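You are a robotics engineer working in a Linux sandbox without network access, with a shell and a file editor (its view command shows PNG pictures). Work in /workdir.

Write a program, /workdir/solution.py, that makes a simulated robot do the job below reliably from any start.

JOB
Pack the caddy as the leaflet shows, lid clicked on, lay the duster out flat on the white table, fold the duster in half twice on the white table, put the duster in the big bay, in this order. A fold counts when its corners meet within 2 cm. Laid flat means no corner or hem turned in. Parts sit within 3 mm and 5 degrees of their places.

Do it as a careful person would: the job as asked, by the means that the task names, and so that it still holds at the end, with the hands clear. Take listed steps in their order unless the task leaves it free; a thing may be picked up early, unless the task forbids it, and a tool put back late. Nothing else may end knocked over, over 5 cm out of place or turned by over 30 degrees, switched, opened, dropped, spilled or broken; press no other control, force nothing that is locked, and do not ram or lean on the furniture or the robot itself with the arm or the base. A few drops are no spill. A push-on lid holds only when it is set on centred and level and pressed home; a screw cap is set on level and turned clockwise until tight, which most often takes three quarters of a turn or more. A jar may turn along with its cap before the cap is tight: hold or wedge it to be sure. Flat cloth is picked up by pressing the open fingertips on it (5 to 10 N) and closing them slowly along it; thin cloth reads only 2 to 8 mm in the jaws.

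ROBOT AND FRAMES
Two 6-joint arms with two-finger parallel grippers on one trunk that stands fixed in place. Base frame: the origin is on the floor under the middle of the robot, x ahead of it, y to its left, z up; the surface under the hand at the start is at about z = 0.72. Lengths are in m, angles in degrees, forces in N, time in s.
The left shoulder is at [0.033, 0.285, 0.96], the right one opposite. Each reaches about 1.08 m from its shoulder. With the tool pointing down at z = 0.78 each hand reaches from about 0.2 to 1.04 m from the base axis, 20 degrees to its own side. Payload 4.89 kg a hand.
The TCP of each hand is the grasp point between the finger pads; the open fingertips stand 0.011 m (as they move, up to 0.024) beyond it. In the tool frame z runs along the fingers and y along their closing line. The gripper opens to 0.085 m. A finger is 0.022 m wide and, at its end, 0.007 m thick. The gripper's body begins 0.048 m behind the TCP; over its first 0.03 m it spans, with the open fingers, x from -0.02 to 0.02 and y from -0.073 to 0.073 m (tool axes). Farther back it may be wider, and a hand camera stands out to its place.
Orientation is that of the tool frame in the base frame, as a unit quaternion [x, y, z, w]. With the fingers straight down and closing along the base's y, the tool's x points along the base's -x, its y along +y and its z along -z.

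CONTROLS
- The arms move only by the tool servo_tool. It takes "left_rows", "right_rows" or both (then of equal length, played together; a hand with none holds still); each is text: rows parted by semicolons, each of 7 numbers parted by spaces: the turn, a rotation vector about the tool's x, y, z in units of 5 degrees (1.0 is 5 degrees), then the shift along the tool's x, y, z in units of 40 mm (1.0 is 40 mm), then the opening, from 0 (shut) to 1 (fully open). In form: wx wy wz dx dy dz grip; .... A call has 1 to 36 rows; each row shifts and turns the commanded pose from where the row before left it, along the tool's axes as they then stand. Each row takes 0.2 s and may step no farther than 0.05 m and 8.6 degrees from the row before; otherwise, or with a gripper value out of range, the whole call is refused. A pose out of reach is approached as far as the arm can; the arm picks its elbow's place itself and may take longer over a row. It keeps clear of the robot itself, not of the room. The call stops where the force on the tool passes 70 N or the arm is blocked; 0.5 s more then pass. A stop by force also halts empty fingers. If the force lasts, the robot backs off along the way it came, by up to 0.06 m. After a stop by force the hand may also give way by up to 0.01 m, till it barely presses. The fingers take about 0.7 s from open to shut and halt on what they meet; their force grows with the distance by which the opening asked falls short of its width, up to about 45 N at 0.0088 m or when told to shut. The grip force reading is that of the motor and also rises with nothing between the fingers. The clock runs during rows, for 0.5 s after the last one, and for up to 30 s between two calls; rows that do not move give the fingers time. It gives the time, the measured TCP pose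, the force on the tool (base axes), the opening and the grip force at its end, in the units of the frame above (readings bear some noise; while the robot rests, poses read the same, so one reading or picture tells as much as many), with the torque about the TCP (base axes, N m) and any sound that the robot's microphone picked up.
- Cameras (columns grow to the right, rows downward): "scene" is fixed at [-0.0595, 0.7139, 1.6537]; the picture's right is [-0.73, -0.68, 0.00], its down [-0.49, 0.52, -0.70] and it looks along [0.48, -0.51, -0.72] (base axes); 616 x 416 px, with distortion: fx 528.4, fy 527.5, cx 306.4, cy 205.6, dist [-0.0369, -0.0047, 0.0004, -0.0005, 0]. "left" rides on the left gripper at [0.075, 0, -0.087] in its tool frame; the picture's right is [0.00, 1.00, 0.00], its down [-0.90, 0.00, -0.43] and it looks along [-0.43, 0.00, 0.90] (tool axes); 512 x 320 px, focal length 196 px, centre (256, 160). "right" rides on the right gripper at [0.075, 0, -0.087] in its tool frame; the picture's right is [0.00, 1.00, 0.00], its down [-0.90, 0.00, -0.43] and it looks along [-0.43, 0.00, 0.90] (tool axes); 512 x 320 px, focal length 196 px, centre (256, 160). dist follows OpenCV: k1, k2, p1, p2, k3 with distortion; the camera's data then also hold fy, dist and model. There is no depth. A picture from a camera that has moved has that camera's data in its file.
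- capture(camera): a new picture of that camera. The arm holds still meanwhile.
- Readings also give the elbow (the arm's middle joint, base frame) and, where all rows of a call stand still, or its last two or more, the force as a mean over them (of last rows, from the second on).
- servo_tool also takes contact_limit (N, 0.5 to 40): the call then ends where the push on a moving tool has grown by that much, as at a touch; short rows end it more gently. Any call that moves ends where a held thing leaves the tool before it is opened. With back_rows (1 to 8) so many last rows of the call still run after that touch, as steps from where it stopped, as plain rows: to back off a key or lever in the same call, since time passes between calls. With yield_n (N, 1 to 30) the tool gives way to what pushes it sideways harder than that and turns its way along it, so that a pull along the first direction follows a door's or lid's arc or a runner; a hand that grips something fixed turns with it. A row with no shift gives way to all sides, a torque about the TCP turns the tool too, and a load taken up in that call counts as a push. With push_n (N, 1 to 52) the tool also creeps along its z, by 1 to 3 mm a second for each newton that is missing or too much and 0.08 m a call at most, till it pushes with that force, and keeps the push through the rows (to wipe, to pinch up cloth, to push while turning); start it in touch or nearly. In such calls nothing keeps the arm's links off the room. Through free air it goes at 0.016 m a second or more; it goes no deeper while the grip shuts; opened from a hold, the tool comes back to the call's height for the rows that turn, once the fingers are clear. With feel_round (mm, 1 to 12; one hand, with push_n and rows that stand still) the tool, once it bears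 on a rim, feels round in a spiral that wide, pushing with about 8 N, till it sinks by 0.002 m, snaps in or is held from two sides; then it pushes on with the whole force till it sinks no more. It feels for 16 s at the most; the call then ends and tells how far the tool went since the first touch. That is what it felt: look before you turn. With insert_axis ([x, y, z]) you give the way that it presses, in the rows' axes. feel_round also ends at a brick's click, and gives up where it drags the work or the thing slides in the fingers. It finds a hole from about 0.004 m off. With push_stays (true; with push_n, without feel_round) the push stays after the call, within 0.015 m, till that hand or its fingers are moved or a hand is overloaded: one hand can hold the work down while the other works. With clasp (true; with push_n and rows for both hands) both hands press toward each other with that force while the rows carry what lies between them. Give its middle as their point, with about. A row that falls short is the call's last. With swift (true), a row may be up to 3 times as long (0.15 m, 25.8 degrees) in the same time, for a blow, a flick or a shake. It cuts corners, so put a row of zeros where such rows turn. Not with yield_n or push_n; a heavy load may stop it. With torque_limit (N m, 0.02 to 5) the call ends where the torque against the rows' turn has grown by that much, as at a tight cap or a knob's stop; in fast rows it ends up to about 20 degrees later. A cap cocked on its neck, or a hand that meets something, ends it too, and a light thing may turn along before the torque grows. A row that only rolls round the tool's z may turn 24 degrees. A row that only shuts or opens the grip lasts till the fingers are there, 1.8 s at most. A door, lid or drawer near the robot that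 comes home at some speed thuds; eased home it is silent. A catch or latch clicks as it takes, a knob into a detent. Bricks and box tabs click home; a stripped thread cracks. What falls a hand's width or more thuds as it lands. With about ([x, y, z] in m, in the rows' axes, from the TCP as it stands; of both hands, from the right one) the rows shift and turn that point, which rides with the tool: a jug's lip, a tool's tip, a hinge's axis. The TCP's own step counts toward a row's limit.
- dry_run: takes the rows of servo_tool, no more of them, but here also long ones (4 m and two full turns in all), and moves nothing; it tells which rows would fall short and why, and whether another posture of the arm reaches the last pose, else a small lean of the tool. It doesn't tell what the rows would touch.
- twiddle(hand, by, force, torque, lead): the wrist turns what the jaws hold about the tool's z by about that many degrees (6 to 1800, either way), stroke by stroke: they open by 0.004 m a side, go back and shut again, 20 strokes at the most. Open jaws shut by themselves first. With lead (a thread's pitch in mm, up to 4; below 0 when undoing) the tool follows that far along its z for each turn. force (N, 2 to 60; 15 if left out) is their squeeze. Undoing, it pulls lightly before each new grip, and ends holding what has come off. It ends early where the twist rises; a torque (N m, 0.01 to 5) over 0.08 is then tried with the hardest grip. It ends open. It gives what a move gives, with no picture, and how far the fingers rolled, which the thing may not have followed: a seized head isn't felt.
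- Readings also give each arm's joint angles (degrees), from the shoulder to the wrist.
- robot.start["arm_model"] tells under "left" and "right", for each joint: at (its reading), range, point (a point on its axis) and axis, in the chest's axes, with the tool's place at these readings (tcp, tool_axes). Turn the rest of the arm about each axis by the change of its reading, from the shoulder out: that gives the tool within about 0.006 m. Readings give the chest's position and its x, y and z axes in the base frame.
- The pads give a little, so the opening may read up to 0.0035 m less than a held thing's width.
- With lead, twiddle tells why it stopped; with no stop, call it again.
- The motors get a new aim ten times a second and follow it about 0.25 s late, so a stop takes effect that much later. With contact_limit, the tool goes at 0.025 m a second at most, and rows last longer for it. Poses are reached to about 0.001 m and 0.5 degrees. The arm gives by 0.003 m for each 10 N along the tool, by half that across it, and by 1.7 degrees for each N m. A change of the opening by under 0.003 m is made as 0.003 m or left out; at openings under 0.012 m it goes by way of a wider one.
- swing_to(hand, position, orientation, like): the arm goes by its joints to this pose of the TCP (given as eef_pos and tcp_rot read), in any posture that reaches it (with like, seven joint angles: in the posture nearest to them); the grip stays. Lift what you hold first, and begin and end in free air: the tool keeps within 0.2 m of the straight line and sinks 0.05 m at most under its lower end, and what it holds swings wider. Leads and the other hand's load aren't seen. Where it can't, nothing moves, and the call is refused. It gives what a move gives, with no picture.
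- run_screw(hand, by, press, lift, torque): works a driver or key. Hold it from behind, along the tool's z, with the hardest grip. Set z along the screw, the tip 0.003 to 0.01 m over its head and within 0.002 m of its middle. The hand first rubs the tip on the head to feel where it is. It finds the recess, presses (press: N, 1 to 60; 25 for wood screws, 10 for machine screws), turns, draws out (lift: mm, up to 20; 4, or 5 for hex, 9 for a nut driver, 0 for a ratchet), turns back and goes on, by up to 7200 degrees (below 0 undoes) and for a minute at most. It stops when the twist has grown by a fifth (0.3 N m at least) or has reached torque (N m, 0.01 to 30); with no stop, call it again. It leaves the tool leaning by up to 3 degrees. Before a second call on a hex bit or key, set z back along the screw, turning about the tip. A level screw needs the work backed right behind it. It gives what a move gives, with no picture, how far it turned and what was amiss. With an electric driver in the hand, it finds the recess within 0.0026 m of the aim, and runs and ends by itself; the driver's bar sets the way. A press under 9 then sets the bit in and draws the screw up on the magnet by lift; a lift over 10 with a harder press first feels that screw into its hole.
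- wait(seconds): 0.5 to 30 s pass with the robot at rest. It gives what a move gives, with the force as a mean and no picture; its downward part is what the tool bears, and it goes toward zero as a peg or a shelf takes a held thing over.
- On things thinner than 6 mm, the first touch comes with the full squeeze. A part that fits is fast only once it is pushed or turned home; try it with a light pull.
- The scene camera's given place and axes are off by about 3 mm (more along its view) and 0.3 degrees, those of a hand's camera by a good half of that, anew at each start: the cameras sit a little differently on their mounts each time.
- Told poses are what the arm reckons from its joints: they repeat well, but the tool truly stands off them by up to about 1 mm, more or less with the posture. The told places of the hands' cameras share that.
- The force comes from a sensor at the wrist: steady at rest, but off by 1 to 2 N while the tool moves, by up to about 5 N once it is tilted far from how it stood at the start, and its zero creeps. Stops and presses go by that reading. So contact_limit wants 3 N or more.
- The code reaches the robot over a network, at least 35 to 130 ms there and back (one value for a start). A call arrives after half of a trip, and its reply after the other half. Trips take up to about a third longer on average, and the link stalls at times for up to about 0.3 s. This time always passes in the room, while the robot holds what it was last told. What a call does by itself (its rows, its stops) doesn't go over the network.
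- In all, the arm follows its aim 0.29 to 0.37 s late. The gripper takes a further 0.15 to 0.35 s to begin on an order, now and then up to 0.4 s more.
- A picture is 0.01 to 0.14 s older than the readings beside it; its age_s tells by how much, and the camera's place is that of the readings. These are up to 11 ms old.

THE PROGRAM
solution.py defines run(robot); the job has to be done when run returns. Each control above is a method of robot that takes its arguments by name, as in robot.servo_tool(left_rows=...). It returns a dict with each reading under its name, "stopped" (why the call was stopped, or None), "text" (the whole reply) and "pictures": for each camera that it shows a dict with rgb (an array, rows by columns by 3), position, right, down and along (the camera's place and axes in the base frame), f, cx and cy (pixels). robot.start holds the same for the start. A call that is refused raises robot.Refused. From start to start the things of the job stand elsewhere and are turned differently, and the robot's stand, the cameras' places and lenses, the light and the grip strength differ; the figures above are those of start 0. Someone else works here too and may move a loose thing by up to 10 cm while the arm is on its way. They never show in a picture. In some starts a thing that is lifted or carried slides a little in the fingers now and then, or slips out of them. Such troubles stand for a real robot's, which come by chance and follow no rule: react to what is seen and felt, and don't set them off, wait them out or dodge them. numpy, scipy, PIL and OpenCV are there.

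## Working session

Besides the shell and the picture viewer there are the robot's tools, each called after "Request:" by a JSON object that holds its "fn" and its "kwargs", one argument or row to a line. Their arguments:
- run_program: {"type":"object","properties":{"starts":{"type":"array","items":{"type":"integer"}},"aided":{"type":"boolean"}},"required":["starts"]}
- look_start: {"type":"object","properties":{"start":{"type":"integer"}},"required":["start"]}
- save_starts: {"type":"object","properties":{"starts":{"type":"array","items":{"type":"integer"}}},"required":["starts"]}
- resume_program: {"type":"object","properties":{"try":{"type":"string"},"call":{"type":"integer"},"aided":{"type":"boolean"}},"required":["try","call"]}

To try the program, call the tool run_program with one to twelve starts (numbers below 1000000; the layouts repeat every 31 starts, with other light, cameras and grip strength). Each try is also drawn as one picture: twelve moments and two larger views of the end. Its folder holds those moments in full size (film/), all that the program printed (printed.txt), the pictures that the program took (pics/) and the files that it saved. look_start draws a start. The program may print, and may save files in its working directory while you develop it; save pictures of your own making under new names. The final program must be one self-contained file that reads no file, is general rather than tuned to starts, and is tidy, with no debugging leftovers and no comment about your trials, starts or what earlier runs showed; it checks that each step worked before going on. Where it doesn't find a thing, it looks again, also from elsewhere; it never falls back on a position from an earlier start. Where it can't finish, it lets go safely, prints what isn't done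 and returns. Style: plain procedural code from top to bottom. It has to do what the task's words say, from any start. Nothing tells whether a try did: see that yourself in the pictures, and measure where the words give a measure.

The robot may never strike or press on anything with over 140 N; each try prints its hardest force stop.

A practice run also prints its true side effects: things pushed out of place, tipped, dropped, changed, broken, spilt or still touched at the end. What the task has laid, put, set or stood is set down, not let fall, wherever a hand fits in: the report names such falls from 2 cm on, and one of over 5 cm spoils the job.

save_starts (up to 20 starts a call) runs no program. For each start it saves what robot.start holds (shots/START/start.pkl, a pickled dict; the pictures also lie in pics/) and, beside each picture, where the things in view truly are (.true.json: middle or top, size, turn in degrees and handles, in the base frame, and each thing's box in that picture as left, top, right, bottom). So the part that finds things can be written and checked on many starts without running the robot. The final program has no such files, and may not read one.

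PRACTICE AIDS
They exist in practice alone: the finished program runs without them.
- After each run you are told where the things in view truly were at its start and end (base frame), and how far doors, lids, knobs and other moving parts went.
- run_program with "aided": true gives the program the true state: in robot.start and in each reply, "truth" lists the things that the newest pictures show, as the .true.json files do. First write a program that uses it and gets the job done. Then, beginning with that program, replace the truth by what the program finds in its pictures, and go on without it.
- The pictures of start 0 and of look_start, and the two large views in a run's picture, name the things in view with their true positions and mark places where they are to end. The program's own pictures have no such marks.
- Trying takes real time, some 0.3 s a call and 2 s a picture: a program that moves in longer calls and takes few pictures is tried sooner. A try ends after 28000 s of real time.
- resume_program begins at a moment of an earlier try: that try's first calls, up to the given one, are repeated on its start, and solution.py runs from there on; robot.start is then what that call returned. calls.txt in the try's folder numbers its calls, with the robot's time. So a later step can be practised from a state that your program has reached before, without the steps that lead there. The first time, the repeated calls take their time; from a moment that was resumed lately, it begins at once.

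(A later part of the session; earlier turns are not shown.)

Request:
{"fn": "run_program", "kwargs": {
  "starts": [496,500,507,518,519,520,521,522,523,524,525,526],
  "aided": true
}}

```text
start 496: the program ran to its end; ended at 1369 s after 746 calls; force stops 2, the hardest at 70 N; side effects: wk duster is still touched; picture: runs/083_start496/film.png
truly, at the start (base frame, m): little wax tin middle [0.292, 0.03, 0.736], turned 120.0 degrees; cork block middle [0.388, 0.03, 0.735], turned -6.0 degrees; dark filler stick middle [0.547, 0.043, 0.755], turned -90.0 degrees; wax brush middle [0.497, 0.043, 0.767], turned -90.0 degrees; red wax lid middle [0.557, -0.063, 0.725], turned 7.0 degrees; duster middle [0.465, -0.226, 0.744], its own corners [[0.505, -0.272, 0.721], [0.454, -0.365, 0.721], [0.537, -0.259, 0.735], [0.399, -0.083, 0.721]], 21% lying open; white table top [0.517, -0.06, 0.72], turned -90.0 degrees; big bay top [0.444, 0.21, 0.725], turned -90.0 degrees; caddy leaflet middle [0.718, 0.28, 0.853], turned -92.0 degrees; brush holder middle [0.522, 0.043, 0.73], turned -90.0 degrees; polishing caddy middle [0.408, 0.21, 0.734], turned -90.0 degrees
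truly, at the end (base frame, m): little wax tin middle [0.294, 0.279, 0.742], turned 111.0 degrees; cork block middle [0.294, 0.215, 0.741], turned -90.0 degrees; dark filler stick middle [0.294, 0.165, 0.756], turned -180.0 degrees; wax brush middle [0.294, 0.125, 0.768], turned -109.0 degrees; red wax lid middle [0.294, 0.279, 0.758], turned -14.0 degrees; duster middle [0.466, -0.255, 0.73], its own corners [[0.434, -0.143, 0.727], [0.479, -0.411, 0.728], [0.537, -0.208, 0.724], [0.411, -0.097, 0.734]], 35% lying open; white table top [0.517, -0.06, 0.72], turned -90.0 degrees; big bay top [0.445, 0.209, 0.725], turned -90.0 degrees; polishing caddy middle [0.409, 0.208, 0.734], turned -90.0 degrees; caddy leaflet middle [0.718, 0.28, 0.853], turned -92.0 degrees; brush holder middle [0.522, 0.041, 0.73], turned -90.0 degrees
bay [9, 11, 13, 23, 30, 34] z[14, 15, 7, 16] 0.27 0.759
done 745.0
TimeoutError: limit

start 500: the program ran to its end; ended at 1352 s after 706 calls; force stops 0; side effects: none; picture: runs/083_start500/film.png
truly, at the start (base frame, m): little wax tin middle [0.748, 0.176, 0.736], turned 82.0 degrees; cork block middle [0.771, 0.092, 0.735], turned -96.0 degrees; dark filler stick middle [0.882, 0.174, 0.755], turned -95.0 degrees; wax brush middle [0.832, 0.178, 0.767], turned -95.0 degrees; red wax lid middle [0.591, 0.178, 0.725], turned 36.0 degrees; duster middle [0.667, -0.084, 0.744], its own corners [[0.697, -0.107, 0.721], [0.642, -0.182, 0.724], [0.736, -0.105, 0.721], [0.676, 0.031, 0.721]], 15% lying open; white table top [0.817, 0.09, 0.72], turned -90.0 degrees; big bay top [0.744, 0.36, 0.725], turned -90.0 degrees; polishing caddy middle [0.708, 0.36, 0.734], turned -90.0 degrees
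truly, at the end (base frame, m): little wax tin middle [0.594, 0.429, 0.742], turned 62.0 degrees; cork block middle [0.594, 0.367, 0.741], turned -90.0 degrees; dark filler stick middle [0.593, 0.317, 0.756], turned 180.0 degrees; wax brush middle [0.594, 0.276, 0.768], turned -115.0 degrees; red wax lid middle [0.594, 0.429, 0.758], turned 17.0 degrees; duster middle [0.748, 0.362, 0.729], its own corners [[0.67, 0.437, 0.728], [0.669, 0.441, 0.728], [0.665, 0.437, 0.736], [0.67, 0.437, 0.727]], 27% lying open; white table top [0.817, 0.09, 0.72], turned -90.0 degrees; big bay top [0.744, 0.359, 0.725], turned -90.0 degrees; polishing caddy middle [0.708, 0.359, 0.734], turned -90.0 degrees; brush holder middle [0.857, 0.176, 0.73], turned -95.0 degrees; caddy leaflet middle [1.012, 0.447, 0.853], turned -93.0 degrees; corner cap middle [0.588, -0.725, 0.739], turned -90.0 degrees; corner cap middle [0.588, -0.767, 0.739], turned -90.0 degrees; corner cap middle [0.588, -0.809, 0.739], turned -90.0 degrees
bay [6, 8, 11, 13, 14, 14] z[15, 20, 7, 7] 0.27 0.74
done 811.0
TimeoutError: limit

start 507: the program ran to its end; ended at 1350 s after 707 calls; force stops 0; side effects: none; picture: runs/083_start507/film.png
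truly, at the start (base frame, m): little wax tin middle [0.617, 0.007, 0.736], turned 13.0 degrees; cork block middle [0.817, 0.01, 0.735], turned 74.0 degrees; dark filler stick middle [0.729, 0.114, 0.755], turned -82.0 degrees; wax brush middle [0.68, 0.107, 0.767], turned -82.0 degrees; red wax lid middle [0.447, 0.075, 0.725], turned 95.0 degrees; duster middle [0.593, -0.191, 0.746], its own corners [[0.633, -0.205, 0.721], [0.607, -0.292, 0.721], [0.599, -0.163, 0.771], [0.558, -0.098, 0.721]], 19% lying open; white table top [0.667, -0.01, 0.72], turned -90.0 degrees; big bay top [0.594, 0.26, 0.725], turned -90.0 degrees; caddy leaflet middle [0.869, 0.326, 0.853], turned -90.0 degrees; polishing caddy middle [0.558, 0.26, 0.734], turned -90.0 degrees; brush holder middle [0.704, 0.11, 0.73], turned -82.0 degrees
truly, at the end (base frame, m): little wax tin middle [0.445, 0.33, 0.742], turned -6.0 degrees; cork block middle [0.445, 0.267, 0.741], turned 90.0 degrees; dark filler stick middle [0.445, 0.218, 0.756], turned 179.0 degrees; wax brush middle [0.444, 0.177, 0.768], turned -102.0 degrees; red wax lid middle [0.445, 0.33, 0.758], turned 75.0 degrees; duster middle [0.616, -0.151, 0.725], its own corners [[0.557, -0.237, 0.721], [0.73, 0.03, 0.738], [0.431, -0.073, 0.727], [0.593, -0.347, 0.727]], 63% lying open; white table top [0.667, -0.01, 0.72], turned -90.0 degrees; big bay top [0.595, 0.26, 0.725], turned -90.0 degrees; brush holder middle [0.704, 0.11, 0.73], turned -82.0 degrees; polishing caddy middle [0.559, 0.26, 0.734], turned -90.0 degrees; caddy leaflet middle [0.869, 0.326, 0.853], turned -90.0 degrees
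bay [5, 6, 7, 8, 8, 11] z[7, 14, 12, 7] 0.27 0.741
done 1142.9
TimeoutError: limit

start 518: the program ran to its end; ended at 1354 s after 697 calls; force stops 0; side effects: none; picture: runs/083_start518/film.png
truly, at the start (base frame, m): little wax tin middle [0.55, 0.096, 0.736], turned -23.0 degrees; cork block middle [0.642, 0.126, 0.735], turned 8.0 degrees; dark filler stick middle [0.798, 0.127, 0.755], turned -116.0 degrees; wax brush middle [0.753, 0.148, 0.767], turned -116.0 degrees; red wax lid middle [0.532, 0.192, 0.725], turned 11.0 degrees; duster middle [0.747, -0.067, 0.746], its own corners [[0.797, -0.071, 0.722], [0.771, -0.167, 0.721], [0.765, -0.033, 0.768], [0.674, 0.001, 0.721]], 20% lying open; white table top [0.767, 0.09, 0.72], turned -90.0 degrees; big bay top [0.694, 0.36, 0.725], turned -90.0 degrees; polishing caddy middle [0.658, 0.36, 0.734], turned -90.0 degrees; brush holder middle [0.776, 0.138, 0.73], turned -116.0 degrees
truly, at the end (base frame, m): little wax tin middle [0.544, 0.429, 0.742], turned -26.0 degrees; cork block middle [0.545, 0.366, 0.741], turned -90.0 degrees; dark filler stick middle [0.544, 0.317, 0.756], turned 90.0 degrees; wax brush middle [0.544, 0.277, 0.768], turned -136.0 degrees; red wax lid middle [0.544, 0.429, 0.758], turned -10.0 degrees; duster middle [0.55, 0.005, 0.723], its own corners [[0.442, 0.0, 0.729], [0.446, -0.011, 0.712], [0.444, -0.012, 0.72], [0.435, -0.003, 0.729]], 27% lying open; white table top [0.767, 0.09, 0.72], turned -90.0 degrees; big bay top [0.695, 0.359, 0.725], turned -90.0 degrees; brush holder middle [0.776, 0.138, 0.73], turned -116.0 degrees; polishing caddy middle [0.659, 0.36, 0.734], turned -90.0 degrees; caddy leaflet middle [0.964,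 0.353, 0.853], turned -89.0 degrees
bay [3, 5, 8, 10, 11, 13] z[16, 14, 8, 7] 0.27 0.742
done 789.0
TimeoutError: limit

start 519: the program ran to its end; ended at 1358 s after 682 calls; force stops 0; side effects: wk duster is still touched; picture: runs/083_start519/film.png
truly, at the start (base frame, m): little wax tin middle [0.601, 0.055, 0.736], turned 178.0 degrees; cork block middle [0.841, 0.059, 0.735], turned -152.0 degrees; dark filler stick middle [0.835, 0.137, 0.755], turned -99.0 degrees; wax brush middle [0.785, 0.145, 0.767], turned -99.0 degrees; red wax lid middle [0.759, 0.064, 0.725], turned 84.0 degrees; duster middle [0.74, -0.192, 0.749], its own corners [[0.777, -0.224, 0.721], [0.723, -0.286, 0.721], [0.806, -0.204, 0.767], [0.75, -0.074, 0.721]], 17% lying open; white table top [0.817, 0.04, 0.72], turned -90.0 degrees; big bay top [0.744, 0.31, 0.725], turned -90.0 degrees; polishing caddy middle [0.708, 0.31, 0.734], turned -90.0 degrees
truly, at the end (base frame, m): little wax tin middle [0.597, 0.38, 0.742], turned 147.0 degrees; cork block middle [0.596, 0.317, 0.741], turned -90.0 degrees; dark filler stick middle [0.596, 0.269, 0.756], turned 178.0 degrees; wax brush middle [0.595, 0.227, 0.768], turned -119.0 degrees; red wax lid middle [0.597, 0.38, 0.758], turned 63.0 degrees; duster middle [0.709, -0.104, 0.723], its own corners [[0.538, 0.054, 0.721], [0.576, -0.258, 0.742], [0.839, -0.241, 0.737], [0.84, 0.067, 0.731]], 85% lying open; white table top [0.817, 0.04, 0.72], turned -90.0 degrees; big bay top [0.746, 0.309, 0.725], turned -91.0 degrees; brush holder middle [0.81, 0.141, 0.73], turned -99.0 degrees; polishing caddy middle [0.71, 0.31, 0.734], turned -91.0 degrees; caddy leaflet middle [0.988, 0.398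, 0.853], turned -89.0 degrees
bay [3, 8, 9, 9, 10, 12] z[7, 8, 7, 7] 0.26 0.743
done 888.3
TimeoutError: limit

start 520: the program ran to its end; ended at 1369 s after 687 calls; force stops 0; side effects: wk duster is still touched; picture: runs/083_start520/film.png
truly, at the start (base frame, m): little wax tin middle [0.568, 0.054, 0.736], turned -95.0 degrees; cork block middle [0.707, 0.043, 0.735], turned -112.0 degrees; dark filler stick middle [0.839, -0.007, 0.755], turned -61.0 degrees; wax brush middle [0.795, -0.031, 0.767], turned -61.0 degrees; red wax lid middle [0.578, -0.02, 0.725], turned 2.0 degrees; duster middle [0.71, -0.283, 0.748], its own corners [[0.767, -0.275, 0.724], [0.752, -0.372, 0.721], [0.733, -0.254, 0.776], [0.647, -0.235, 0.725]], 17% lying open; white table top [0.817, -0.06, 0.72], turned -90.0 degrees; big bay top [0.744, 0.21, 0.725], turned -90.0 degrees; polishing caddy middle [0.708, 0.21, 0.734], turned -90.0 degrees; brush holder middle [0.817, -0.019, 0.73], turned -61.0 degrees
truly, at the end (base frame, m): little wax tin middle [0.595, 0.28, 0.742], turned -126.0 degrees; cork block middle [0.595, 0.217, 0.741], turned -90.0 degrees; dark filler stick middle [0.594, 0.167, 0.756], turned -180.0 degrees; wax brush middle [0.594, 0.126, 0.768], turned -81.0 degrees; red wax lid middle [0.595, 0.28, 0.758], turned -22.0 degrees; duster middle [0.737, -0.071, 0.737], its own corners [[0.783, 0.044, 0.722], [0.717, 0.029, 0.721], [0.645, -0.078, 0.731], [0.684, -0.034, 0.725]], 25% lying open; big bay top [0.745, 0.21, 0.725], turned -90.0 degrees; brush holder middle [0.818, -0.02, 0.73], turned -62.0 degrees; polishing caddy middle [0.709, 0.21, 0.734], turned -90.0 degrees
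bay [4, 6, 8, 9, 11, 11] z[7, 14, 8, 7] 0.26 0.745
done 717.9
bay [4, 6, 11, 12, 13, 15] z[8, 18, 19, 7] 0.26 0.742
done 1338.8
TimeoutError: limit

start 521: the program ran to its end; ended at 1362 s after 683 calls; force stops 0; side effects: wk duster is still touched; picture: runs/083_start521/film.png
truly, at the start (base frame, m): little wax tin middle [0.516, 0.16, 0.736], turned 73.0 degrees; cork block middle [0.437, 0.172, 0.735], turned -123.0 degrees; dark filler stick middle [0.751, 0.16, 0.755], turned -83.0 degrees; wax brush middle [0.701, 0.154, 0.767], turned -83.0 degrees; red wax lid middle [0.41, 0.036, 0.725], turned -102.0 degrees; duster middle [0.605, -0.066, 0.743], its own corners [[0.656, -0.092, 0.724], [0.611, -0.17, 0.721], [0.669, -0.082, 0.721], [0.636, 0.031, 0.721]], 20% lying open; white table top [0.667, 0.09, 0.72], turned -90.0 degrees; big bay top [0.594, 0.36, 0.725], turned -90.0 degrees; polishing caddy middle [0.558, 0.36, 0.734], turned -90.0 degrees; caddy leaflet middle [0.869, 0.422, 0.853], turned -90.0 degrees; brush holder middle [0.726, 0.157, 0.73], turned -83.0 degrees
truly, at the end (base frame, m): little wax tin middle [0.446, 0.429, 0.742], turned 30.0 degrees; cork block middle [0.445, 0.367, 0.741], turned -91.0 degrees; dark filler stick middle [0.443, 0.317, 0.756], turned 179.0 degrees; wax brush middle [0.443, 0.276, 0.768], turned -101.0 degrees; red wax lid middle [0.446, 0.429, 0.759], turned -124.0 degrees; duster middle [0.551, -0.089, 0.722], its own corners [[0.689, 0.076, 0.74], [0.687, -0.239, 0.728], [0.393, -0.262, 0.723], [0.392, 0.07, 0.721]], 89% lying open; white table top [0.667, 0.09, 0.72], turned -90.0 degrees; big bay top [0.595, 0.358, 0.725], turned -91.0 degrees; brush holder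 middle [0.726, 0.157, 0.73], turned -84.0 degrees; polishing caddy middle [0.559, 0.358, 0.734], turned -91.0 degrees; caddy leaflet middle [0.869, 0.422, 0.853], turned -90.0 degrees
bay [2, 7, 10, 11, 13, 14] z[7, 7, 19, 16] 0.25 0.74
done 1037.1
TimeoutError: limit

start 522: the program ran to its end; ended at 1351 s after 686 calls; force stops 0; side effects: wk duster is still touched; picture: runs/083_start522/film.png
truly, at the start (base frame, m): little wax tin middle [0.505, 0.002, 0.736], turned -35.0 degrees; cork block middle [0.582, 0.083, 0.735], turned 101.0 degrees; dark filler stick middle [0.721, 0.091, 0.755], turned -89.0 degrees; wax brush middle [0.671, 0.09, 0.767], turned -89.0 degrees; red wax lid middle [0.609, 0.006, 0.725], turned 73.0 degrees; duster middle [0.611, -0.233, 0.744], its own corners [[0.675, -0.242, 0.724], [0.635, -0.334, 0.721], [0.583, -0.21, 0.785], [0.608, -0.133, 0.721]], 21% lying open; white table top [0.667, -0.01, 0.72], turned -90.0 degrees; big bay top [0.594, 0.26, 0.725], turned -90.0 degrees; caddy leaflet middle [0.869, 0.28, 0.853], turned -90.0 degrees; polishing caddy middle [0.558, 0.26, 0.734], turned -90.0 degrees; brush holder middle [0.696, 0.091, 0.73], turned -89.0 degrees
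truly, at the end (base frame, m): little wax tin middle [0.445, 0.328, 0.742], turned -55.0 degrees; cork block middle [0.445, 0.265, 0.741], turned 90.0 degrees; dark filler stick middle [0.445, 0.216, 0.756], turned -180.0 degrees; wax brush middle [0.445, 0.175, 0.768], turned -109.0 degrees; red wax lid middle [0.445, 0.328, 0.758], turned 33.0 degrees; duster middle [0.43, -0.096, 0.723], its own corners [[0.334, -0.092, 0.724], [0.325, -0.107, 0.731], [0.324, -0.109, 0.721], [0.329, -0.109, 0.718]], 26% lying open; white table top [0.667, -0.01, 0.72], turned -90.0 degrees; big bay top [0.595, 0.259, 0.725], turned -90.0 degrees; brush holder middle [0.696, 0.09, 0.73], turned -89.0 degrees; polishing caddy middle [0.559, 0.259, 0.734], turned -90.0 degrees; caddy leaflet middle [0.869, 0.28, 0.853], turned -90.0 degrees
bay [4, 10, 25, 26, 27, 28] z[7, 16, 7, 7] 0.28 0.744
TimeoutError: limit

start 523: the program ran to its end; ended at 1364 s after 685 calls; force stops 0; side effects: wk duster is still touched; picture: runs/083_start523/film.png
truly, at the start (base frame, m): little wax tin middle [0.472, -0.015, 0.736], turned -77.0 degrees; cork block middle [0.702, -0.052, 0.735], turned -55.0 degrees; dark filler stick middle [0.723, 0.054, 0.755], turned -98.0 degrees; wax brush middle [0.674, 0.061, 0.767], turned -98.0 degrees; red wax lid middle [0.561, -0.008, 0.725], turned 15.0 degrees; duster middle [0.644, -0.255, 0.75], its own corners [[0.697, -0.252, 0.724], [0.678, -0.36, 0.721], [0.668, -0.221, 0.774], [0.569, -0.158, 0.721]], 18% lying open; white table top [0.717, -0.06, 0.72], turned -90.0 degrees; big bay top [0.644, 0.21, 0.725], turned -90.0 degrees; polishing caddy middle [0.608, 0.21, 0.734], turned -90.0 degrees; caddy leaflet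 middle [0.891, 0.3, 0.853], turned -95.0 degrees; brush holder middle [0.699, 0.058, 0.73], turned -98.0 degrees
truly, at the end (base frame, m): little wax tin middle [0.495, 0.28, 0.742], turned -147.0 degrees; cork block middle [0.494, 0.217, 0.741], turned -91.0 degrees; dark filler stick middle [0.493, 0.168, 0.756], turned 179.0 degrees; wax brush middle [0.494, 0.127, 0.768], turned -118.0 degrees; red wax lid middle [0.495, 0.28, 0.758], turned -5.0 degrees; duster middle [0.641, -0.17, 0.724], its own corners [[0.695, -0.097, 0.749], [0.722, -0.104, 0.728], [0.718, -0.091, 0.722], [0.719, -0.094, 0.721]], 26% lying open; white table top [0.717, -0.06, 0.72], turned -90.0 degrees; big bay top [0.645, 0.209, 0.725], turned -90.0 degrees; brush holder middle [0.699, 0.058, 0.73], turned -98.0 degrees; polishing caddy middle [0.609, 0.209, 0.734], turned -90.0 degrees; caddy leaflet middle [0.891, 0.3, 0.853], turned -95.0 degrees
bay [3, 11, 12, 15, 17, 19] z[7, 15, 7, 8] 0.28 0.743
done 757.2
TimeoutError: limit

start 524: the program ran to its end; ended at 1377 s after 707 calls; force stops 0; side effects: wk duster is still touched; picture: runs/083_start524/film.png
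truly, at the start (base frame, m): little wax tin middle [0.57, 0.198, 0.736], turned -84.0 degrees; cork block middle [0.785, 0.156, 0.735], turned 65.0 degrees; dark filler stick middle [0.716, 0.202, 0.755], turned -83.0 degrees; wax brush middle [0.667, 0.196, 0.767], turned -83.0 degrees; red wax lid middle [0.869, 0.102, 0.725], turned 62.0 degrees; duster middle [0.647, -0.052, 0.746], its own corners [[0.706, -0.055, 0.727], [0.681, -0.15, 0.721], [0.697, -0.034, 0.743], [0.645, 0.039, 0.721]], 16% lying open; white table top [0.767, 0.14, 0.72], turned -90.0 degrees; big bay top [0.694, 0.41, 0.725], turned -90.0 degrees; polishing caddy middle [0.658, 0.41, 0.734], turned -90.0 degrees; brush holder middle [0.691, 0.199, 0.73], turned -83.0 degrees
truly, at the end (base frame, m): cork block middle [0.543, 0.414, 0.741], turned 90.0 degrees; dark filler stick middle [0.543, 0.365, 0.756], turned 180.0 degrees; wax brush middle [0.542, 0.325, 0.768], turned -98.0 degrees; duster middle [0.644, -0.031, 0.722], its own corners [[0.792, -0.205, 0.739], [0.475, -0.187, 0.722], [0.49, 0.147, 0.726], [0.793, 0.099, 0.751]], 97% lying open; white table top [0.767, 0.14, 0.72], turned -90.0 degrees; brush holder middle [0.692, 0.198, 0.73], turned -83.0 degrees; polishing caddy middle [0.658, 0.408, 0.734], turned -90.0 degrees; caddy leaflet middle [0.978, 0.5, 0.853], turned -90.0 degrees
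bay [6, 6, 7, 10, 12, 15] z[8, 7, 13, 7] 0.26 0.744
done 1206.8
TimeoutError: limit

start 525: the program ran to its end; ended at 1351 s after 729 calls; force stops 0; side effects: wk duster is still touched; picture: runs/083_start525/film.png
truly, at the start (base frame, m): little wax tin middle [0.42, 0.0, 0.736], turned -57.0 degrees; cork block middle [0.573, 0.092, 0.735], turned 103.0 degrees; dark filler stick middle [0.713, 0.028, 0.755], turned -64.0 degrees; wax brush middle [0.668, 0.007, 0.767], turned -64.0 degrees; red wax lid middle [0.481, 0.1, 0.725], turned -28.0 degrees; duster middle [0.609, -0.211, 0.742], its own corners [[0.673, -0.246, 0.721], [0.592, -0.315, 0.721], [0.606, -0.185, 0.776], [0.608, -0.119, 0.721]], 19% lying open; white table top [0.667, -0.01, 0.72], turned -90.0 degrees; big bay top [0.594, 0.26, 0.725], turned -90.0 degrees; polishing caddy middle [0.558, 0.26, 0.734], turned -90.0 degrees; brush holder middle [0.69, 0.017, 0.73], turned -64.0 degrees
truly, at the end (base frame, m): little wax tin middle [0.446, 0.331, 0.742], turned -111.0 degrees; cork block middle [0.446, 0.268, 0.741], turned 90.0 degrees; dark filler stick middle [0.445, 0.219, 0.756], turned 180.0 degrees; wax brush middle [0.444, 0.178, 0.768], turned -86.0 degrees; red wax lid middle [0.446, 0.331, 0.758], turned -59.0 degrees; duster middle [0.482, -0.225, 0.721], its own corners [[0.407, -0.393, 0.721], [0.405, -0.061, 0.721], [0.403, -0.058, 0.721], [0.406, -0.389, 0.722]], 50% lying open; white table top [0.667, -0.01, 0.72], turned -90.0 degrees; big bay top [0.596, 0.26, 0.725], turned -90.0 degrees; brush holder middle [0.69, 0.017, 0.73], turned -64.0 degrees; polishing caddy middle [0.56, 0.261, 0.734], turned -90.0 degrees
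TimeoutError: limit

start 526: the program ran to its end; ended at 1360 s after 708 calls; force stops 0; side effects: wk duster is still touched; picture: runs/083_start526/film.png
truly, at the start (base frame, m): little wax tin middle [0.621, 0.079, 0.736], turned 86.0 degrees; cork block middle [0.915, -0.041, 0.735], turned -39.0 degrees; dark filler stick middle [0.872, 0.111, 0.755], turned -89.0 degrees; wax brush middle [0.822, 0.109, 0.767], turned -89.0 degrees; red wax lid middle [0.701, 0.083, 0.725], turned -85.0 degrees; duster middle [0.786, -0.153, 0.748], its own corners [[0.822, -0.169, 0.721], [0.791, -0.243, 0.722], [0.84, -0.147, 0.787], [0.809, -0.06, 0.721]], 17% lying open; white table top [0.817, -0.01, 0.72], turned -90.0 degrees; big bay top [0.744, 0.26, 0.725], turned -90.0 degrees; polishing caddy middle [0.708, 0.26, 0.734], turned -90.0 degrees; brush holder middle [0.847, 0.11, 0.73], turned -89.0 degrees
truly, at the end (base frame, m): little wax tin middle [0.594, 0.329, 0.742], turned 65.0 degrees; cork block middle [0.594, 0.266, 0.741], turned -89.0 degrees; dark filler stick middle [0.595, 0.216, 0.756], turned -180.0 degrees; wax brush middle [0.595, 0.175, 0.768], turned -108.0 degrees; red wax lid middle [0.594, 0.329, 0.758], turned -103.0 degrees; duster middle [0.746, -0.154, 0.735], its own corners [[0.664, -0.126, 0.732], [0.657, -0.167, 0.731], [0.715, -0.129, 0.721], [0.805, -0.06, 0.721]], 23% lying open; white table top [0.817, -0.01, 0.72], turned -90.0 degrees; big bay top [0.745, 0.26, 0.725], turned -90.0 degrees; brush holder middle [0.847, 0.11, 0.73], turned -89.0 degrees; corner cap middle [0.588, -0.825, 0.739], turned -90.0 degrees
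bay [4, 4, 8, 8, 11, 11] z[7, 12, 12, 10] 0.26 0.743
done 1327.6
TimeoutError: limit
```

```bash
cd /workdir; python3 dev/story.py 083 | cut -c1-700; for d in runs/083_*; do echo == ${d: -3}; grep -E "^(CHECK|LANDED|MEET (fold|bay|tip)|TIP|SPINE|TROUBLE the (corners|top|duster d)|BAY|SAY smooth)" $d/log.txt | awk '/^SPINE/ && $2<0.011 {next} {print}' | cut -c1-170; done
```

```text
496 [180] 19 L2c#24 54 L2c#34 86 i 87 i 87 i 88 i 89 i 88 i 88 L2#55 98 FLAT()@518 L2#66 SPINE(332)@580 FOLD1(36)@580 L2#79 FOLD2(15)@674 TURNED(16)@703 L0#89 BAY(34)@745 DONE <<again @745>>
      L0#96 34 L2c#101 50 L2c#110 99 FLAT()@955 L2#121 SPINE(336)@1020 FOLD1(11)@1020 L2#134 FOLD2(56)@1115 <<the corners did not meet in fold 2 @1115>>
      26 L1#145 38 L2#150 39 L2#159 <<the pinch did not take @1279>>
      37 L1#162 37 L1#167
500 [162] 13 L2#25 37 L2#34 63 L2#44 86 i 96 u L2c#60 100 q FLAT()@540 L2c#73 SPINE(336)@611 FOLD1(15)@611 TIP(20)@726 FOLD2(20)@726 BAY(14)@811 DONE <<again @811>>
      L0#110 33 L2c#115 76 L2c#124 99 u FLAT()@1041 L2c#138 SPINE(333)@1107 FOLD1(16)@1107 TIP(16)@1248 TIP(12)@1278 FOLD2(12)@1278
507 [188] 18 L1#25 48 L2#30 66 L2#39 71 L2c#48 70 L2c#57 98 FLAT()@540 L2c#68 SPINE(343)@610 SPINE(339)@644 FOLD1(40)@679 <<the corners did not meet in fold 1 @679>>
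      51 L2c#97 97 u u FLAT()@827 L2c#114 SPINE(334)@897 FOLD1(7)@897 TIP(9)@1021 FOLD2(9)@1021 BAY(11)@1142 DONE <<again @1142>>
      L0#157 23 L1#162 55 L2#167 58 L2c#176
518 [188] 19 L2c#25 56 L2c#34 99 u u u FLAT()@428 L2c#52 SPINE(341)@502 FOLD1(13)@502 r775 EAR TIP(14)@671 FOLD2(14)@671 BAY(13)@789 DONE <<again @789>>
      L0#102 22 L1#107 31 L2c#112 72 L2c#122 100 u q FLAT()@1084 L2c#138 SPINE(335)@1152 FOLD1(4)@1152 r802 EAR TIP(16)@1327 FOLD2(16)@1327
519 [288] 16 L2#32 41 L2#42 61 L2#52 96 u u FLAT()@571 L2c#67 SPINE(332)@639 FOLD1(4)@639 TIP(10)@772 FOLD2(10)@772 BAY(12)@888 DONE <<again @888>>
      L0#110 24 L2c#115 58 L2c#124 52 L2c#133 <<the pinch did not take @1125>>
      48 L1#136 30 L1#141 40 L2c#146 57 L2c#156
520 [186] 15 L1#25 31 L2c#30 75 L2c#39 99 FLAT()@395 L2c#50 SPINE(339)@469 FOLD1(7)@469 TIP(17)@591 TIP(13)@625 FOLD2(13)@625 BAY(11)@717 DONE <<again @717>>
      L0#93 27 L2c#98 44 L1#107 37 L2c#112 98 u u FLAT()@1029 L2c#129 SPINE(338)@1099 FOLD1(7)@1099 TIP(13)@1241 FOLD2(13)@1241 BAY(15)@1338 DONE <<again @1338>>
      L0#169
521 [257] 18 L2#29 27 L1#39 40 L2c#44 85 i 86 i 93 i 94 i 95 L2c#63 90 i 89 i 89 L2c#76 100 FLAT()@723 L2c#87 SPINE(335)@803 FOLD1(8)@803 TIP(14)@945 FOLD2(14)@945 BAY(14)@1037 DONE <<again @1037>>
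      L0#127 21 L2c#132 21 L1#141 <<the arm did not get where it was sent (stopped in row 21 (right hand): @1200>>
      18 L1#144 29 L2c#149 67 L2c#158
522 [179] 20 L2#24 51 L2c#34 55 L2c#44 100 u FLAT()@437 L2c#58 SPINE(338)@503 FOLD1(14)@503 TIP(13)@620 FOLD2(13)@620 r142 BAY(28)@741 <<the duster does not lie neatly in the bay @741>>
      L0#101 30 L1#106 36 L2c#111 50 L2c#120 100 FLAT()@995 L2c#131 SPINE(339)@1065 SPINE(335)@1096 FOLD1(9)@1096 r875 EAR TIP(19)@1252 TIP(18)@1281 FOLD2(18)@1281
523 [196] 17 L2c#28 66 L2c#38 90 i 99 u u FLAT()@434 L2c#57 SPINE(335)@504 FOLD1(10)@504 TIP(9)@664 FOLD2(9)@664 BAY(19)@757 DONE <<again @757>>
      L0#98 29 L1#103 39 L2c#108 42 L2c#118 72 L2c#127 99 i 99 u u q FLAT()@1177 L2c#148 SPINE(341)@1262 FOLD1(27)@1262
524 [208] 15 L2#25 42 L2#35 48 L2c#45 42 L2c#55 61 L2c#64 93 i 93 i 93 i 93 i 93 L2c#81 <<the pinch did not take @681>>
      91 i 94 i 93 i 94 i 93 i 93 L2c#94 97 u u FLAT()@908 L2c#111 SPINE(336)@976 FOLD1(12)@976 TIP(11)@1088 TIP(10)@1119 FOLD2(10)@1119 BAY(15)@1206 DONE <<again @1206>>
      L0#151 28 L2c#156 69 L2c#165
525 [272] 18 L1#37 36 L2c#42 56 L2c#51 88 i 86 i 89 i 88 i 88 L2c#69 89 i 96 L2c#82 100 q FLAT()@718 L2c#95 SPINE(339)@779 FOLD1(7)@779 <<the arm did not get where it was sent @864>>
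      49 L2c#114 98 u FLAT()@993 L2c#128 SPINE(339)@1057 FOLD1(14)@1057 <<the arm did not get where it was sent @1129>>
      49 L2c#146 <<the pinch did not take @1179>>
      49 L2c#149 99 u u FLAT()@1303 L2c#164
526 [214] 17 L1#29 25 L2c#34 60 L2c#44 100 q FLAT()@446 L2c#57 SPINE(341)@520 FOLD1(4)@520 TIP(10)@652 FOLD2(10)@652 <<the corners did not meet in fold 2 @652>>
      26 L1#87 <<the pinch did not take @680>>
      25 L1#89 <<the pinch did not take @705>>
      25 L1#91 36 L2c#96 46 L2c#105 50 L2c#114 99 u u q FLAT()@1051 L2c#133 SPINE(334)@1121 FOLD1(13)@1121 r180 TIP(9)@1242 FOLD2(9)@1242 r180 r180 BAY(11)@1327 DONE <<again @1327>>
      L0#170
== 496
CHECK 1 [-0.0015, 0.0009, -0.003, 0.003] [0.0018, 0.0032, 0.0086, 0.0026] [0.0011, 0.002, 0.0014, 0.0015]
MEET fold1 [9, 36, 322, 327, 327, 332] z[5, 11, 1, 1] 0.49 0.74
CHECK 2 [-0.0071, 0.0027, 0.0066, 0.0099] [0.003, 0.0074, 0.0035, 0.0026] [0.0008, 0.0014, 0.0015, 0.004]
MEET fold2 [9, 9, 9, 13, 13, 15] z[6, 9, 1, 4] 0.25 0.747
BAY [-0.0033, 0.0065, -0.0001, 0.0001] [0.0046, 0.0022, 0.0079, 0.0007] [0.0007, 0.0006, 0.0027, 0.0026] [0.0909, 0.1037]
MEET bay [9, 11, 13, 23, 30, 34] z[14, 15, 7, 16] 0.27 0.759
CHECK 1 [-0.002, -0.0001, 0.002, 0.0023] [0.0015, 0.0029, 0.0032, 0.0014] [0.0011, 0.0015, 0.001, 0.0012]
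MEET fold1 [6, 11, 332, 332, 336, 336] z[3, 13, 3, 1] 0.49 0.735
CHECK 2 [0.0014, 0.005, 0.0134, 0.0222] [0.0023, 0.0017, 0.0312, 0.002] [0.0014, 0.0049, 0.0094, 0.0039]
MEET fold2 [4, 14, 15, 45, 47, 56] z[1, 11, 1, 9] 0.27 0.743
TROUBLE the corners did not meet in fold 2
== 500
CHECK 1 [-0.0009, 0.0018, -0.0011, 0.0057] [0.0071, 0.0011, 0.0012, 0.0089] [0.001, 0.0012, 0.0009, 0.0011]
MEET fold1 [1, 15, 321, 322, 335, 336] z[1, 1, 1, 5] 0.5 0.735
SAY smooth (737 13 13) (730 15 14) (733 19 1) (724 22 1) top 0.735 spread 20 714.7
LANDED 0.0081 0.1616
TIP [0.0014, 0.0068] [[-3.0, -9.0, 13.0], [-10.0, -7.0, 14.0], [-7.0, -3.0, 1.0], [-16.0, 0.0, 1.0]]
MEET tip [7, 9, 14, 14, 16, 20] z[13, 14, 1, 1] 0.27 0.735
CHECK 2 [-0.0017, 0.0007, 0.0031, 0.0058] [0.002, 0.0014, 0.0065, 0.0019] [0.0009, 0.0015, 0.0018, 0.0005]
MEET fold2 [7, 9, 14, 14, 16, 20] z[13, 14, 1, 1] 0.27 0.735
BAY [0.0042, 0.0021, 0.0041, 0.0025] [0.0067, 0.0015, 0.0056, 0.0011] [0.0011, 0.0007, 0.0006, 0.0022] [0.0918, 0.0999]
MEET bay [6, 8, 11, 13, 14, 14] z[15, 20, 7, 7] 0.27 0.74
CHECK 1 [-0.0003, 0.0013, 0.0016, 0.0018] [0.0066, 0.0046, 0.0006, 0.0006] [0.0025, 0.0011, 0.002, 0.0009]
MEET fold1 [1, 16, 326, 327, 332, 333] z[1, 15, 1, 1] 0.5 0.735
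SAY smooth (728 21 1) (734 20 1) (727 21 15) (730 19 1) top 0.735 spread 16 1232.8
LANDED 0.008 0.1621
TIP [0.0095, 0.0155] [[-9.0, -2.0, 1.0], [-3.0, -3.0, 1.0], [-10.0, -2.0, 15.0], [-7.0, -4.0, 1.0]]
MEET tip [3, 4, 6, 14, 14, 16] z[1, 1, 15, 1] 0.27 0.735
TIP [0.0062, 0.0117] [[-8.0, -4.0, 1.0], [-3.0, -4.0, 1.0], [-7.0, 1.0, 11.0], [-7.0, -6.0, 1.0]]
MEET tip [2, 4, 5, 11, 12, 12] z[1, 1, 11, 1] 0.27 0.735
CHECK 2 [-0.0009, 0.0032, 0.0042, 0.0055] [0.0026, 0.0008, 0.0018, 0.0048] [0.0007, 0.0017, 0.0011, 0.0008]
MEET fold2 [2, 4, 5, 11, 12, 12] z[1, 1, 11, 1] 0.27 0.735
== 507
SPINE 0.018 [0.003, 0.0097, 0.0087, 0.0013] 0.737
SPINE 0.0169 [0.0064, 0.0073, 0.0011, 0.0022] 0.734
CHECK 1 [-0.0098, 0.0148, -0.0054, 0.0041] [0.0131, 0.0046, 0.0015, 0.008] [0.0083, 0.0062, 0.0011, 0.0028]
MEET fold1 [18, 40, 313, 326, 327, 340] z[12, 1, 2, 1] 0.53 0.735
TROUBLE the corners did not meet in fold 1
CHECK 1 [-0.0031, -0.0015, -0.0035, 0.0009] [0.0055, 0.0052, 0.0018, 0.0011] [0.0024, 0.0012, 0.0023, 0.0007]
MEET fold1 [4, 7, 327, 327, 334, 334] z[1, 3, 7, 3] 0.52 0.729
SAY smooth (673 -46 1) (671 -46 9) (675 -46 6) (668 -45 1) top 0.735 spread 9 1005.5
LANDED 0.0037 0.1648
TIP [0.0099, 0.0093] [[-5.0, -2.0, 1.0], [-7.0, -2.0, 9.0], [-3.0, -2.0, 6.0], [-10.0, -1.0, 1.0]]
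MEET tip [5, 5, 5, 8, 9, 9] z[1, 9, 6, 1] 0.27 0.735
CHECK 2 [-0.0003, 0.0012, 0.0012, 0.0049] [0.0009, 0.001, 0.0033, 0.0014] [0.0018, 0.0011, 0.0015, 0.0008]
MEET fold2 [5, 5, 5, 8, 9, 9] z[1, 9, 6, 1] 0.27 0.735
BAY [0.0038, 0.007, 0.0026, 0.0022] [0.0012, 0.0063, 0.0016, 0.0041] [0.002, 0.0016, 0.0012, 0.0017] [0.0947, 0.0897]
MEET bay [5, 6, 7, 8, 8, 11] z[7, 14, 12, 7] 0.27 0.741
== 518
CHECK 1 [-0.0047, 0.0002, -0.0052, 0.0059] [0.006, 0.0089, 0.0029, 0.0006] [0.0031, 0.0009, 0.0033, 0.0008]
MEET fold1 [3, 13, 325, 328, 338, 341] z[1, 3, 2, 1] 0.51 0.736
SAY smooth (750 -30 11) (746 -28 9) (746 -28 1) (743 -28 1) top 0.755 spread 12 622.2
LANDED 0.0072 0.1642
TIP [0.0019, 0.0057] [[-2.0, -5.0, 12.0], [-8.0, -0.0, 10.0], [-6.0, -0.0, 2.0], [-9.0, -0.0, 1.0]]
MEET tip [3, 8, 8, 9, 12, 14] z[12, 10, 2, 1] 0.26 0.734
CHECK 2 [0.0014, 0.0051, 0.0072, 0.0078] [0.0018, 0.0032, 0.0027, 0.0031] [0.0012, 0.0011, 0.0012, 0.0007]
MEET fold2 [3, 8, 8, 9, 12, 14] z[12, 10, 2, 1] 0.26 0.734
BAY [0.009, 0.0057, 0.0074, -0.0014] [0.0012, 0.0028, 0.0037, 0.0029] [0.0013, 0.0008, 0.0014, 0.0007] [0.09, 0.091]
MEET bay [3, 5, 8, 10, 11, 13] z[16, 14, 8, 7] 0.27 0.742
CHECK 1 [-0.0012, 0.0009, 0.0006, 0.0072] [0.0066, 0.0066, 0.0011, 0.0013] [0.0012, 0.0008, 0.0017, 0.0016]
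MEET fold1 [1, 4, 333, 333, 335, 335] z[1, 1, 2, 1] 0.52 0.729
SAY smooth (737 -31 9) (736 -29 1) (735 -29 2) (749 -32 10) top 0.755 spread 16 1275.2
LANDED 0.0147 0.1587
TIP [0.0044, 0.0069] [[-7.0, -7.0, 9.0], [-17.0, 3.0, 1.0], [-18.0, 2.0, 2.0], [-4.0, -0.0, 10.0]]
MEET tip [2, 8, 16, 16, 16, 16] z[9, 1, 2, 10] 0.26 0.74
CHECK 2 [0.0007, 0.0056, 0.0081, 0.0099] [0.0017, 0.0006, 0.0021, 0.0022] [0.002, 0.0008, 0.0015, 0.0006]
MEET fold2 [2, 8, 16, 16, 16, 16] z[9, 1, 2, 10] 0.26 0.74
== 519
CHECK 1 [-0.0022, 0.002, -0.0024, 0.0052] [0.0045, 0.0023, 0.0012, 0.0087] [0.0012, 0.0035, 0.0012, 0.0021]
MEET fold1 [4, 4, 329, 329, 332, 332] z[1, 11, 13, 5] 0.5 0.734
SAY smooth (728 -21 1) (727 -17 3) (737 -17 1) (727 -20 1) top 0.739 spread 10 760.8
LANDED 0.0123 0.1639
TIP [0.0074, 0.0018] [[-13.0, -4.0, 1.0], [-14.0, -0.0, 3.0], [-4.0, -0.0, 1.0], [-14.0, -3.0, 1.0]]
MEET tip [1, 4, 5, 10, 10, 10] z[1, 3, 1, 1] 0.27 0.739
CHECK 2 [0.0009, 0.005, 0.0062, 0.0109] [0.0011, 0.0029, 0.0055, 0.0021] [0.0011, 0.0016, 0.0023, 0.0008]
MEET fold2 [1, 4, 5, 10, 10, 10] z[1, 3, 1, 1] 0.27 0.739
BAY [0.0039, 0.0068, 0.0062, 0.0056] [0.0024, 0.004, 0.005, 0.0059] [0.0013, 0.001, 0.0013, 0.0012] [0.0903, 0.0888]
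MEET bay [3, 8, 9, 9, 10, 12] z[7, 8, 7, 7] 0.26 0.743
== 520
CHECK 1 [-0.0025, -0.0021, -0.0077, 0.0049] [0.0071, 0.0004, 0.0009, 0.0076] [0.0011, 0.0037, 0.0009, 0.0023]
MEET fold1 [5, 7, 327, 332, 334, 339] z[7, 1, 1, 7] 0.51 0.728
SAY smooth (771 -190 1) (765 -192 11) (779 -190 1) (766 -188 1) top 0.74 spread 17 575.6
LANDED 0.0093 0.1649
TIP [0.019, 0.0154] [[-12.0, 0.0, 1.0], [-18.0, -2.0, 11.0], [-4.0, 0.0, 1.0], [-17.0, 2.0, 1.0]]
MEET tip [5, 8, 11, 12, 13, 17] z[1, 11, 1, 1] 0.26 0.74
TIP [0.002, -0.0021] [[-10.0, 0.0, 1.0], [-10.0, 4.0, 4.0], [-2.0, 0.0, 1.0], [-15.0, 1.0, 1.0]]
MEET tip [5, 5, 7, 8, 9, 13] z[1, 4, 1, 1] 0.26 0.738
CHECK 2 [0.0003, 0.0005, 0.0037, 0.0091] [0.0017, 0.0015, 0.0042, 0.0021] [0.0016, 0.0023, 0.0016, 0.0006]
MEET fold2 [5, 5, 7, 8, 9, 13] z[1, 4, 1, 1] 0.26 0.738
BAY [0.0101, 0.0038, 0.0053, 0.0032] [0.0063, 0.0025, 0.0027, 0.0035] [0.0021, 0.001, 0.0011, 0.0019] [0.0875, 0.0888]
MEET bay [4, 6, 8, 9, 11, 11] z[7, 14, 8, 7] 0.26 0.745
CHECK 1 [-0.001, -0.0009, -0.001, 0.0032] [0.0061, 0.0076, 0.0014, 0.0024] [0.0013, 0.001, 0.002, 0.0009]
MEET fold1 [6, 7, 329, 331, 336, 338] z[6, 2, 1, 1] 0.51 0.729
SAY smooth (787 -192 3) (792 -197 12) (788 -194 12) (786 -195 1) top 0.736 spread 13 1225.3
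LANDED 0.0079 0.1662
TIP [0.0058, 0.0073] [[-11.0, 1.0, 3.0], [-6.0, -4.0, 12.0], [-10.0, -1.0, 12.0], [-12.0, -2.0, 1.0]]
MEET tip [4, 5, 9, 11, 11, 13] z[3, 12, 12, 1] 0.26 0.736
CHECK 2 [0.0022, 0.0056, 0.0064, 0.0101] [0.0019, 0.0032, 0.0048, 0.0014] [0.0017, 0.0014, 0.0013, 0.0008]
MEET fold2 [4, 5, 9, 11, 11, 13] z[3, 12, 12, 1] 0.26 0.736
BAY [0.0028, 0.0061, 0.0035, 0.0143] [0.0032, 0.0014, 0.0033, 0.0073] [0.0008, 0.0017, 0.0011, 0.0014] [0.0936, 0.0961]
MEET bay [4, 6, 11, 12, 13, 15] z[8, 18, 19, 7] 0.26 0.742
== 521
CHECK 1 [-0.0012, 0.0005, -0.0022, 0.0051] [0.0077, 0.007, 0.0015, 0.0017] [0.0019, 0.001, 0.0041, 0.0009]
MEET fold1 [1, 8, 333, 334, 334, 335] z[1, 2, 1, 1] 0.5 0.737
SAY smooth (672 -5 1) (671 -10 1) (667 -7 14) (672 -8 13) top 0.734 spread 14 929.5
LANDED 0.0027 0.1661
TIP [0.0048, 0.0082] [[-1.0, -4.0, 1.0], [-2.0, -9.0, 1.0], [-6.0, -6.0, 14.0], [-1.0, -7.0, 13.0]]
MEET tip [5, 5, 12, 12, 14, 14] z[1, 1, 14, 13] 0.25 0.734
CHECK 2 [0.0031, 0.0042, 0.0046, 0.0049] [0.0011, 0.0025, 0.0028, 0.0034] [0.0012, 0.0006, 0.0015, 0.0006]
MEET fold2 [5, 5, 12, 12, 14, 14] z[1, 1, 14, 13] 0.25 0.734
BAY [0.0038, 0.0036, 0.0087, 0.0015] [0.0033, 0.0054, 0.0034, 0.0025] [0.0017, 0.0016, 0.0014, 0.0006] [0.0911, 0.0918]
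MEET bay [2, 7, 10, 11, 13, 14] z[7, 7, 19, 16] 0.25 0.74
== 522
CHECK 1 [0.0009, 0.0009, 0.0002, 0.0045] [0.0059, 0.0054, 0.0004, 0.0022] [0.0018, 0.0009, 0.0022, 0.0009]
MEET fold1 [1, 14, 326, 327, 337, 338] z[1, 1, 1, 10] 0.49 0.73
SAY smooth (674 -69 6) (669 -71 14) (668 -71 1) (661 -70 5) top 0.735 spread 13 604.5
LANDED 0.0038 0.169
TIP [0.0078, 0.0116] [[0.0, 0.0, 6.0], [-5.0, -2.0, 14.0], [-6.0, -2.0, 1.0], [-13.0, -1.0, 5.0]]
MEET tip [8, 8, 10, 12, 13, 13] z[6, 14, 1, 5] 0.26 0.735
CHECK 2 [0.0044, 0.0054, 0.0062, 0.0088] [0.0008, 0.0036, 0.0011, 0.0017] [0.0011, 0.0009, 0.0012, 0.0006]
MEET fold2 [8, 8, 10, 12, 13, 13] z[6, 14, 1, 5] 0.26 0.735
BAY [0.0093, 0.003, 0.0107, 0.0291] [0.0073, 0.0016, 0.0019, 0.0297] [0.0022, 0.0012, 0.0049, 0.0015] [0.1102, 0.1018]
MEET bay [4, 10, 25, 26, 27, 28] z[7, 16, 7, 7] 0.28 0.744
TROUBLE the duster does not lie neatly in the bay
SPINE 0.0264 [0.0034, 0.0013, 0.0121, 0.0013] 0.748
CHECK 1 [-0.002, 0.0012, -0.001, 0.0034] [0.0057, 0.0076, 0.0026, 0.0009] [0.0028, 0.0015, 0.0034, 0.0012]
MEET fold1 [7, 9, 324, 329, 330, 335] z[1, 1, 5, 4] 0.5 0.734
SAY smooth (669 -80 12) (669 -77 11) (669 -77 3) (665 -81 2) top 0.757 spread 11 1197.6
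LANDED 0.0117 0.1616
TIP [0.013, 0.0138] [[-0.0, -15.0, 11.0], [-9.0, -0.0, 14.0], [-8.0, 1.0, 4.0], [-13.0, -3.0, 3.0]]
MEET tip [6, 10, 12, 18, 19, 19] z[11, 14, 4, 3] 0.26 0.736
TIP [0.0102, 0.0103] [[2.0, -13.0, 6.0], [-7.0, 1.0, 11.0], [-7.0, 1.0, 3.0], [-12.0, -3.0, 1.0]]
MEET tip [7, 8, 12, 17, 17, 18] z[6, 11, 3, 1] 0.26 0.737
CHECK 2 [0.0021, 0.0028, 0.0073, 0.008] [0.0031, 0.0014, 0.0067, 0.0037] [0.0014, 0.0012, 0.0013, 0.0009]
MEET fold2 [7, 8, 12, 17, 17, 18] z[6, 11, 3, 1] 0.26 0.737
== 523
CHECK 1 [0.0012, 0.0014, -0.0011, 0.0018] [0.0068, 0.0045, 0.0016, 0.0009] [0.0023, 0.0012, 0.0021, 0.0009]
MEET fold1 [2, 10, 332, 333, 334, 335] z[1, 1, 3, 2] 0.5 0.735
SAY smooth (722 -93 1) (724 -98 8) (728 -93 2) (720 -94 2) top 0.735 spread 9 648.5
LANDED 0.006 0.1653
TIP [0.0061, 0.0038] [[-7.0, 2.0, 1.0], [-5.0, -3.0, 8.0], [-1.0, 2.0, 2.0], [-9.0, 1.0, 2.0]]
MEET tip [2, 6, 8, 8, 9, 9] z[1, 8, 2, 2] 0.26 0.735
CHECK 2 [0.0017, 0.0049, 0.0056, 0.0074] [0.0016, 0.0019, 0.0022, 0.0018] [0.0009, 0.0009, 0.0012, 0.0007]
MEET fold2 [2, 6, 8, 8, 9, 9] z[1, 8, 2, 2] 0.26 0.735
BAY [0.0119, 0.0001, 0.0047, 0.0171] [0.0079, 0.002, 0.0016, 0.0044] [0.0022, 0.0009, 0.0008, 0.0025] [0.1054, 0.1017]
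MEET bay [3, 11, 12, 15, 17, 19] z[7, 15, 7, 8] 0.28 0.743
CHECK 1 [-0.0015, 0.0004, -0.0029, 0.0039] [0.006, 0.0099, 0.0012, 0.0014] [0.0022, 0.0011, 0.0018, 0.0013]
MEET fold1 [9, 27, 320, 326, 334, 341] z[1, 23, 6, 1] 0.5 0.743
== 524
CHECK 1 [-0.0001, 0.0008, 0.0008, 0.0077] [0.0043, 0.002, 0.0009, 0.0051] [0.0007, 0.0022, 0.0009, 0.0015]
MEET fold1 [6, 12, 325, 329, 332, 336] z[6, 12, 3, 1] 0.52 0.732
SAY smooth (693 51 2) (697 48 1) (695 50 12) (692 49 1) top 0.736 spread 11 1076.3
LANDED 0.0081 0.1674
TIP [0.0126, 0.0157] [[-11.0, 2.0, 2.0], [-7.0, -1.0, 1.0], [-9.0, 1.0, 12.0], [-12.0, -0.0, 1.0]]
MEET tip [2, 5, 5, 10, 11, 11] z[2, 1, 12, 1] 0.27 0.736
TIP [0.0073, 0.0096] [[-11.0, 0.0, 2.0], [-3.0, -3.0, 1.0], [-5.0, 1.0, 7.0], [-12.0, -3.0, 1.0]]
MEET tip [3, 7, 8, 9, 9, 10] z[2, 1, 7, 1] 0.26 0.735
CHECK 2 [-0.0003, 0.0057, 0.0078, 0.0097] [0.0025, 0.001, 0.0049, 0.0033] [0.0006, 0.002, 0.0018, 0.0007]
MEET fold2 [3, 7, 8, 9, 9, 10] z[2, 1, 7, 1] 0.26 0.735
BAY [0.0111, 0.0038, 0.007, 0.0004] [0.003, 0.0007, 0.001, 0.0043] [0.0012, 0.0028, 0.0016, 0.0008] [0.0899, 0.0904]
MEET bay [6, 6, 7, 10, 12, 15] z[8, 7, 13, 7] 0.26 0.744
== 525
CHECK 1 [0.0006, 0.0009, 0.0013, 0.005] [0.0048, 0.0056, 0.0007, 0.0005] [0.0016, 0.0011, 0.0016, 0.0006]
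MEET fold1 [5, 7, 327, 332, 334, 339] z[1, 1, 2, 2] 0.5 0.73
CHECK 1 [-0.0024, 0.0004, -0.0051, 0.0034] [0.0053, 0.0021, 0.0024, 0.0072] [0.0013, 0.0031, 0.0009, 0.0019]
MEET fold1 [7, 14, 333, 335, 337, 339] z[6, 1, 1, 1] 0.5 0.737
== 526
CHECK 1 [0.0004, 0.0015, 0.002, 0.008] [0.0047, 0.0041, 0.001, 0.0002] [0.0011, 0.0007, 0.0016, 0.0011]
MEET fold1 [4, 4, 333, 337, 337, 341] z[1, 5, 5, 1] 0.52 0.725
SAY smooth (729 -39 2) (738 -40 1) (731 -42 3) (728 -41 1) top 0.736 spread 10 640.7
LANDED 0.0096 0.1669
TIP [0.0019, -0.0017] [[-10.0, 1.0, 2.0], [-1.0, -0.0, 1.0], [-8.0, -2.0, 3.0], [-11.0, -1.0, 1.0]]
MEET tip [2, 4, 4, 8, 9, 10] z[2, 1, 3, 1] 0.26 0.736
CHECK 2 [0.0033, 0.0037, 0.0063, 0.0128] [0.0007, 0.0037, 0.0042, 0.002] [0.0019, 0.001, 0.0013, 0.0006]
MEET fold2 [2, 4, 4, 8, 9, 10] z[2, 1, 3, 1] 0.26 0.736
TROUBLE the corners did not meet in fold 2
CHECK 1 [0.0001, 0.0021, 0.0007, 0.0056] [0.0045, 0.0009, 0.0009, 0.008] [0.0009, 0.002, 0.0012, 0.0016]
MEET fold1 [5, 13, 324, 328, 330, 334] z[1, 1, 3, 12] 0.51 0.732
SAY smooth (732 -49 1) (730 -51 8) (738 -48 7) (731 -46 7) top 0.746 spread 9 1226.5
LANDED 0.0052 0.1656
TIP [0.007, 0.0065] [[-9.0, -1.0, 1.0], [-11.0, -3.0, 8.0], [-3.0, -0.0, 7.0], [-10.0, 2.0, 7.0]]
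MEET tip [5, 7, 7, 8, 9, 9] z[1, 8, 7, 7] 0.26 0.746
CHECK 2 [0.0, 0.0009, 0.0059, 0.0072] [0.0021, 0.0008, 0.0034, 0.0027] [0.0016, 0.0013, 0.0015, 0.0006]
MEET fold2 [5, 7, 7, 8, 9, 9] z[1, 8, 7, 7] 0.26 0.746
BAY [0.0084, 0.0019, 0.0063, 0.0074] [0.0044, 0.0027, 0.002, 0.0087] [0.0023, 0.001, 0.0013, 0.0022] [0.0947, 0.1002]
MEET bay [4, 4, 8, 8, 11, 11] z[7, 12, 12, 10] 0.26 0.743
```

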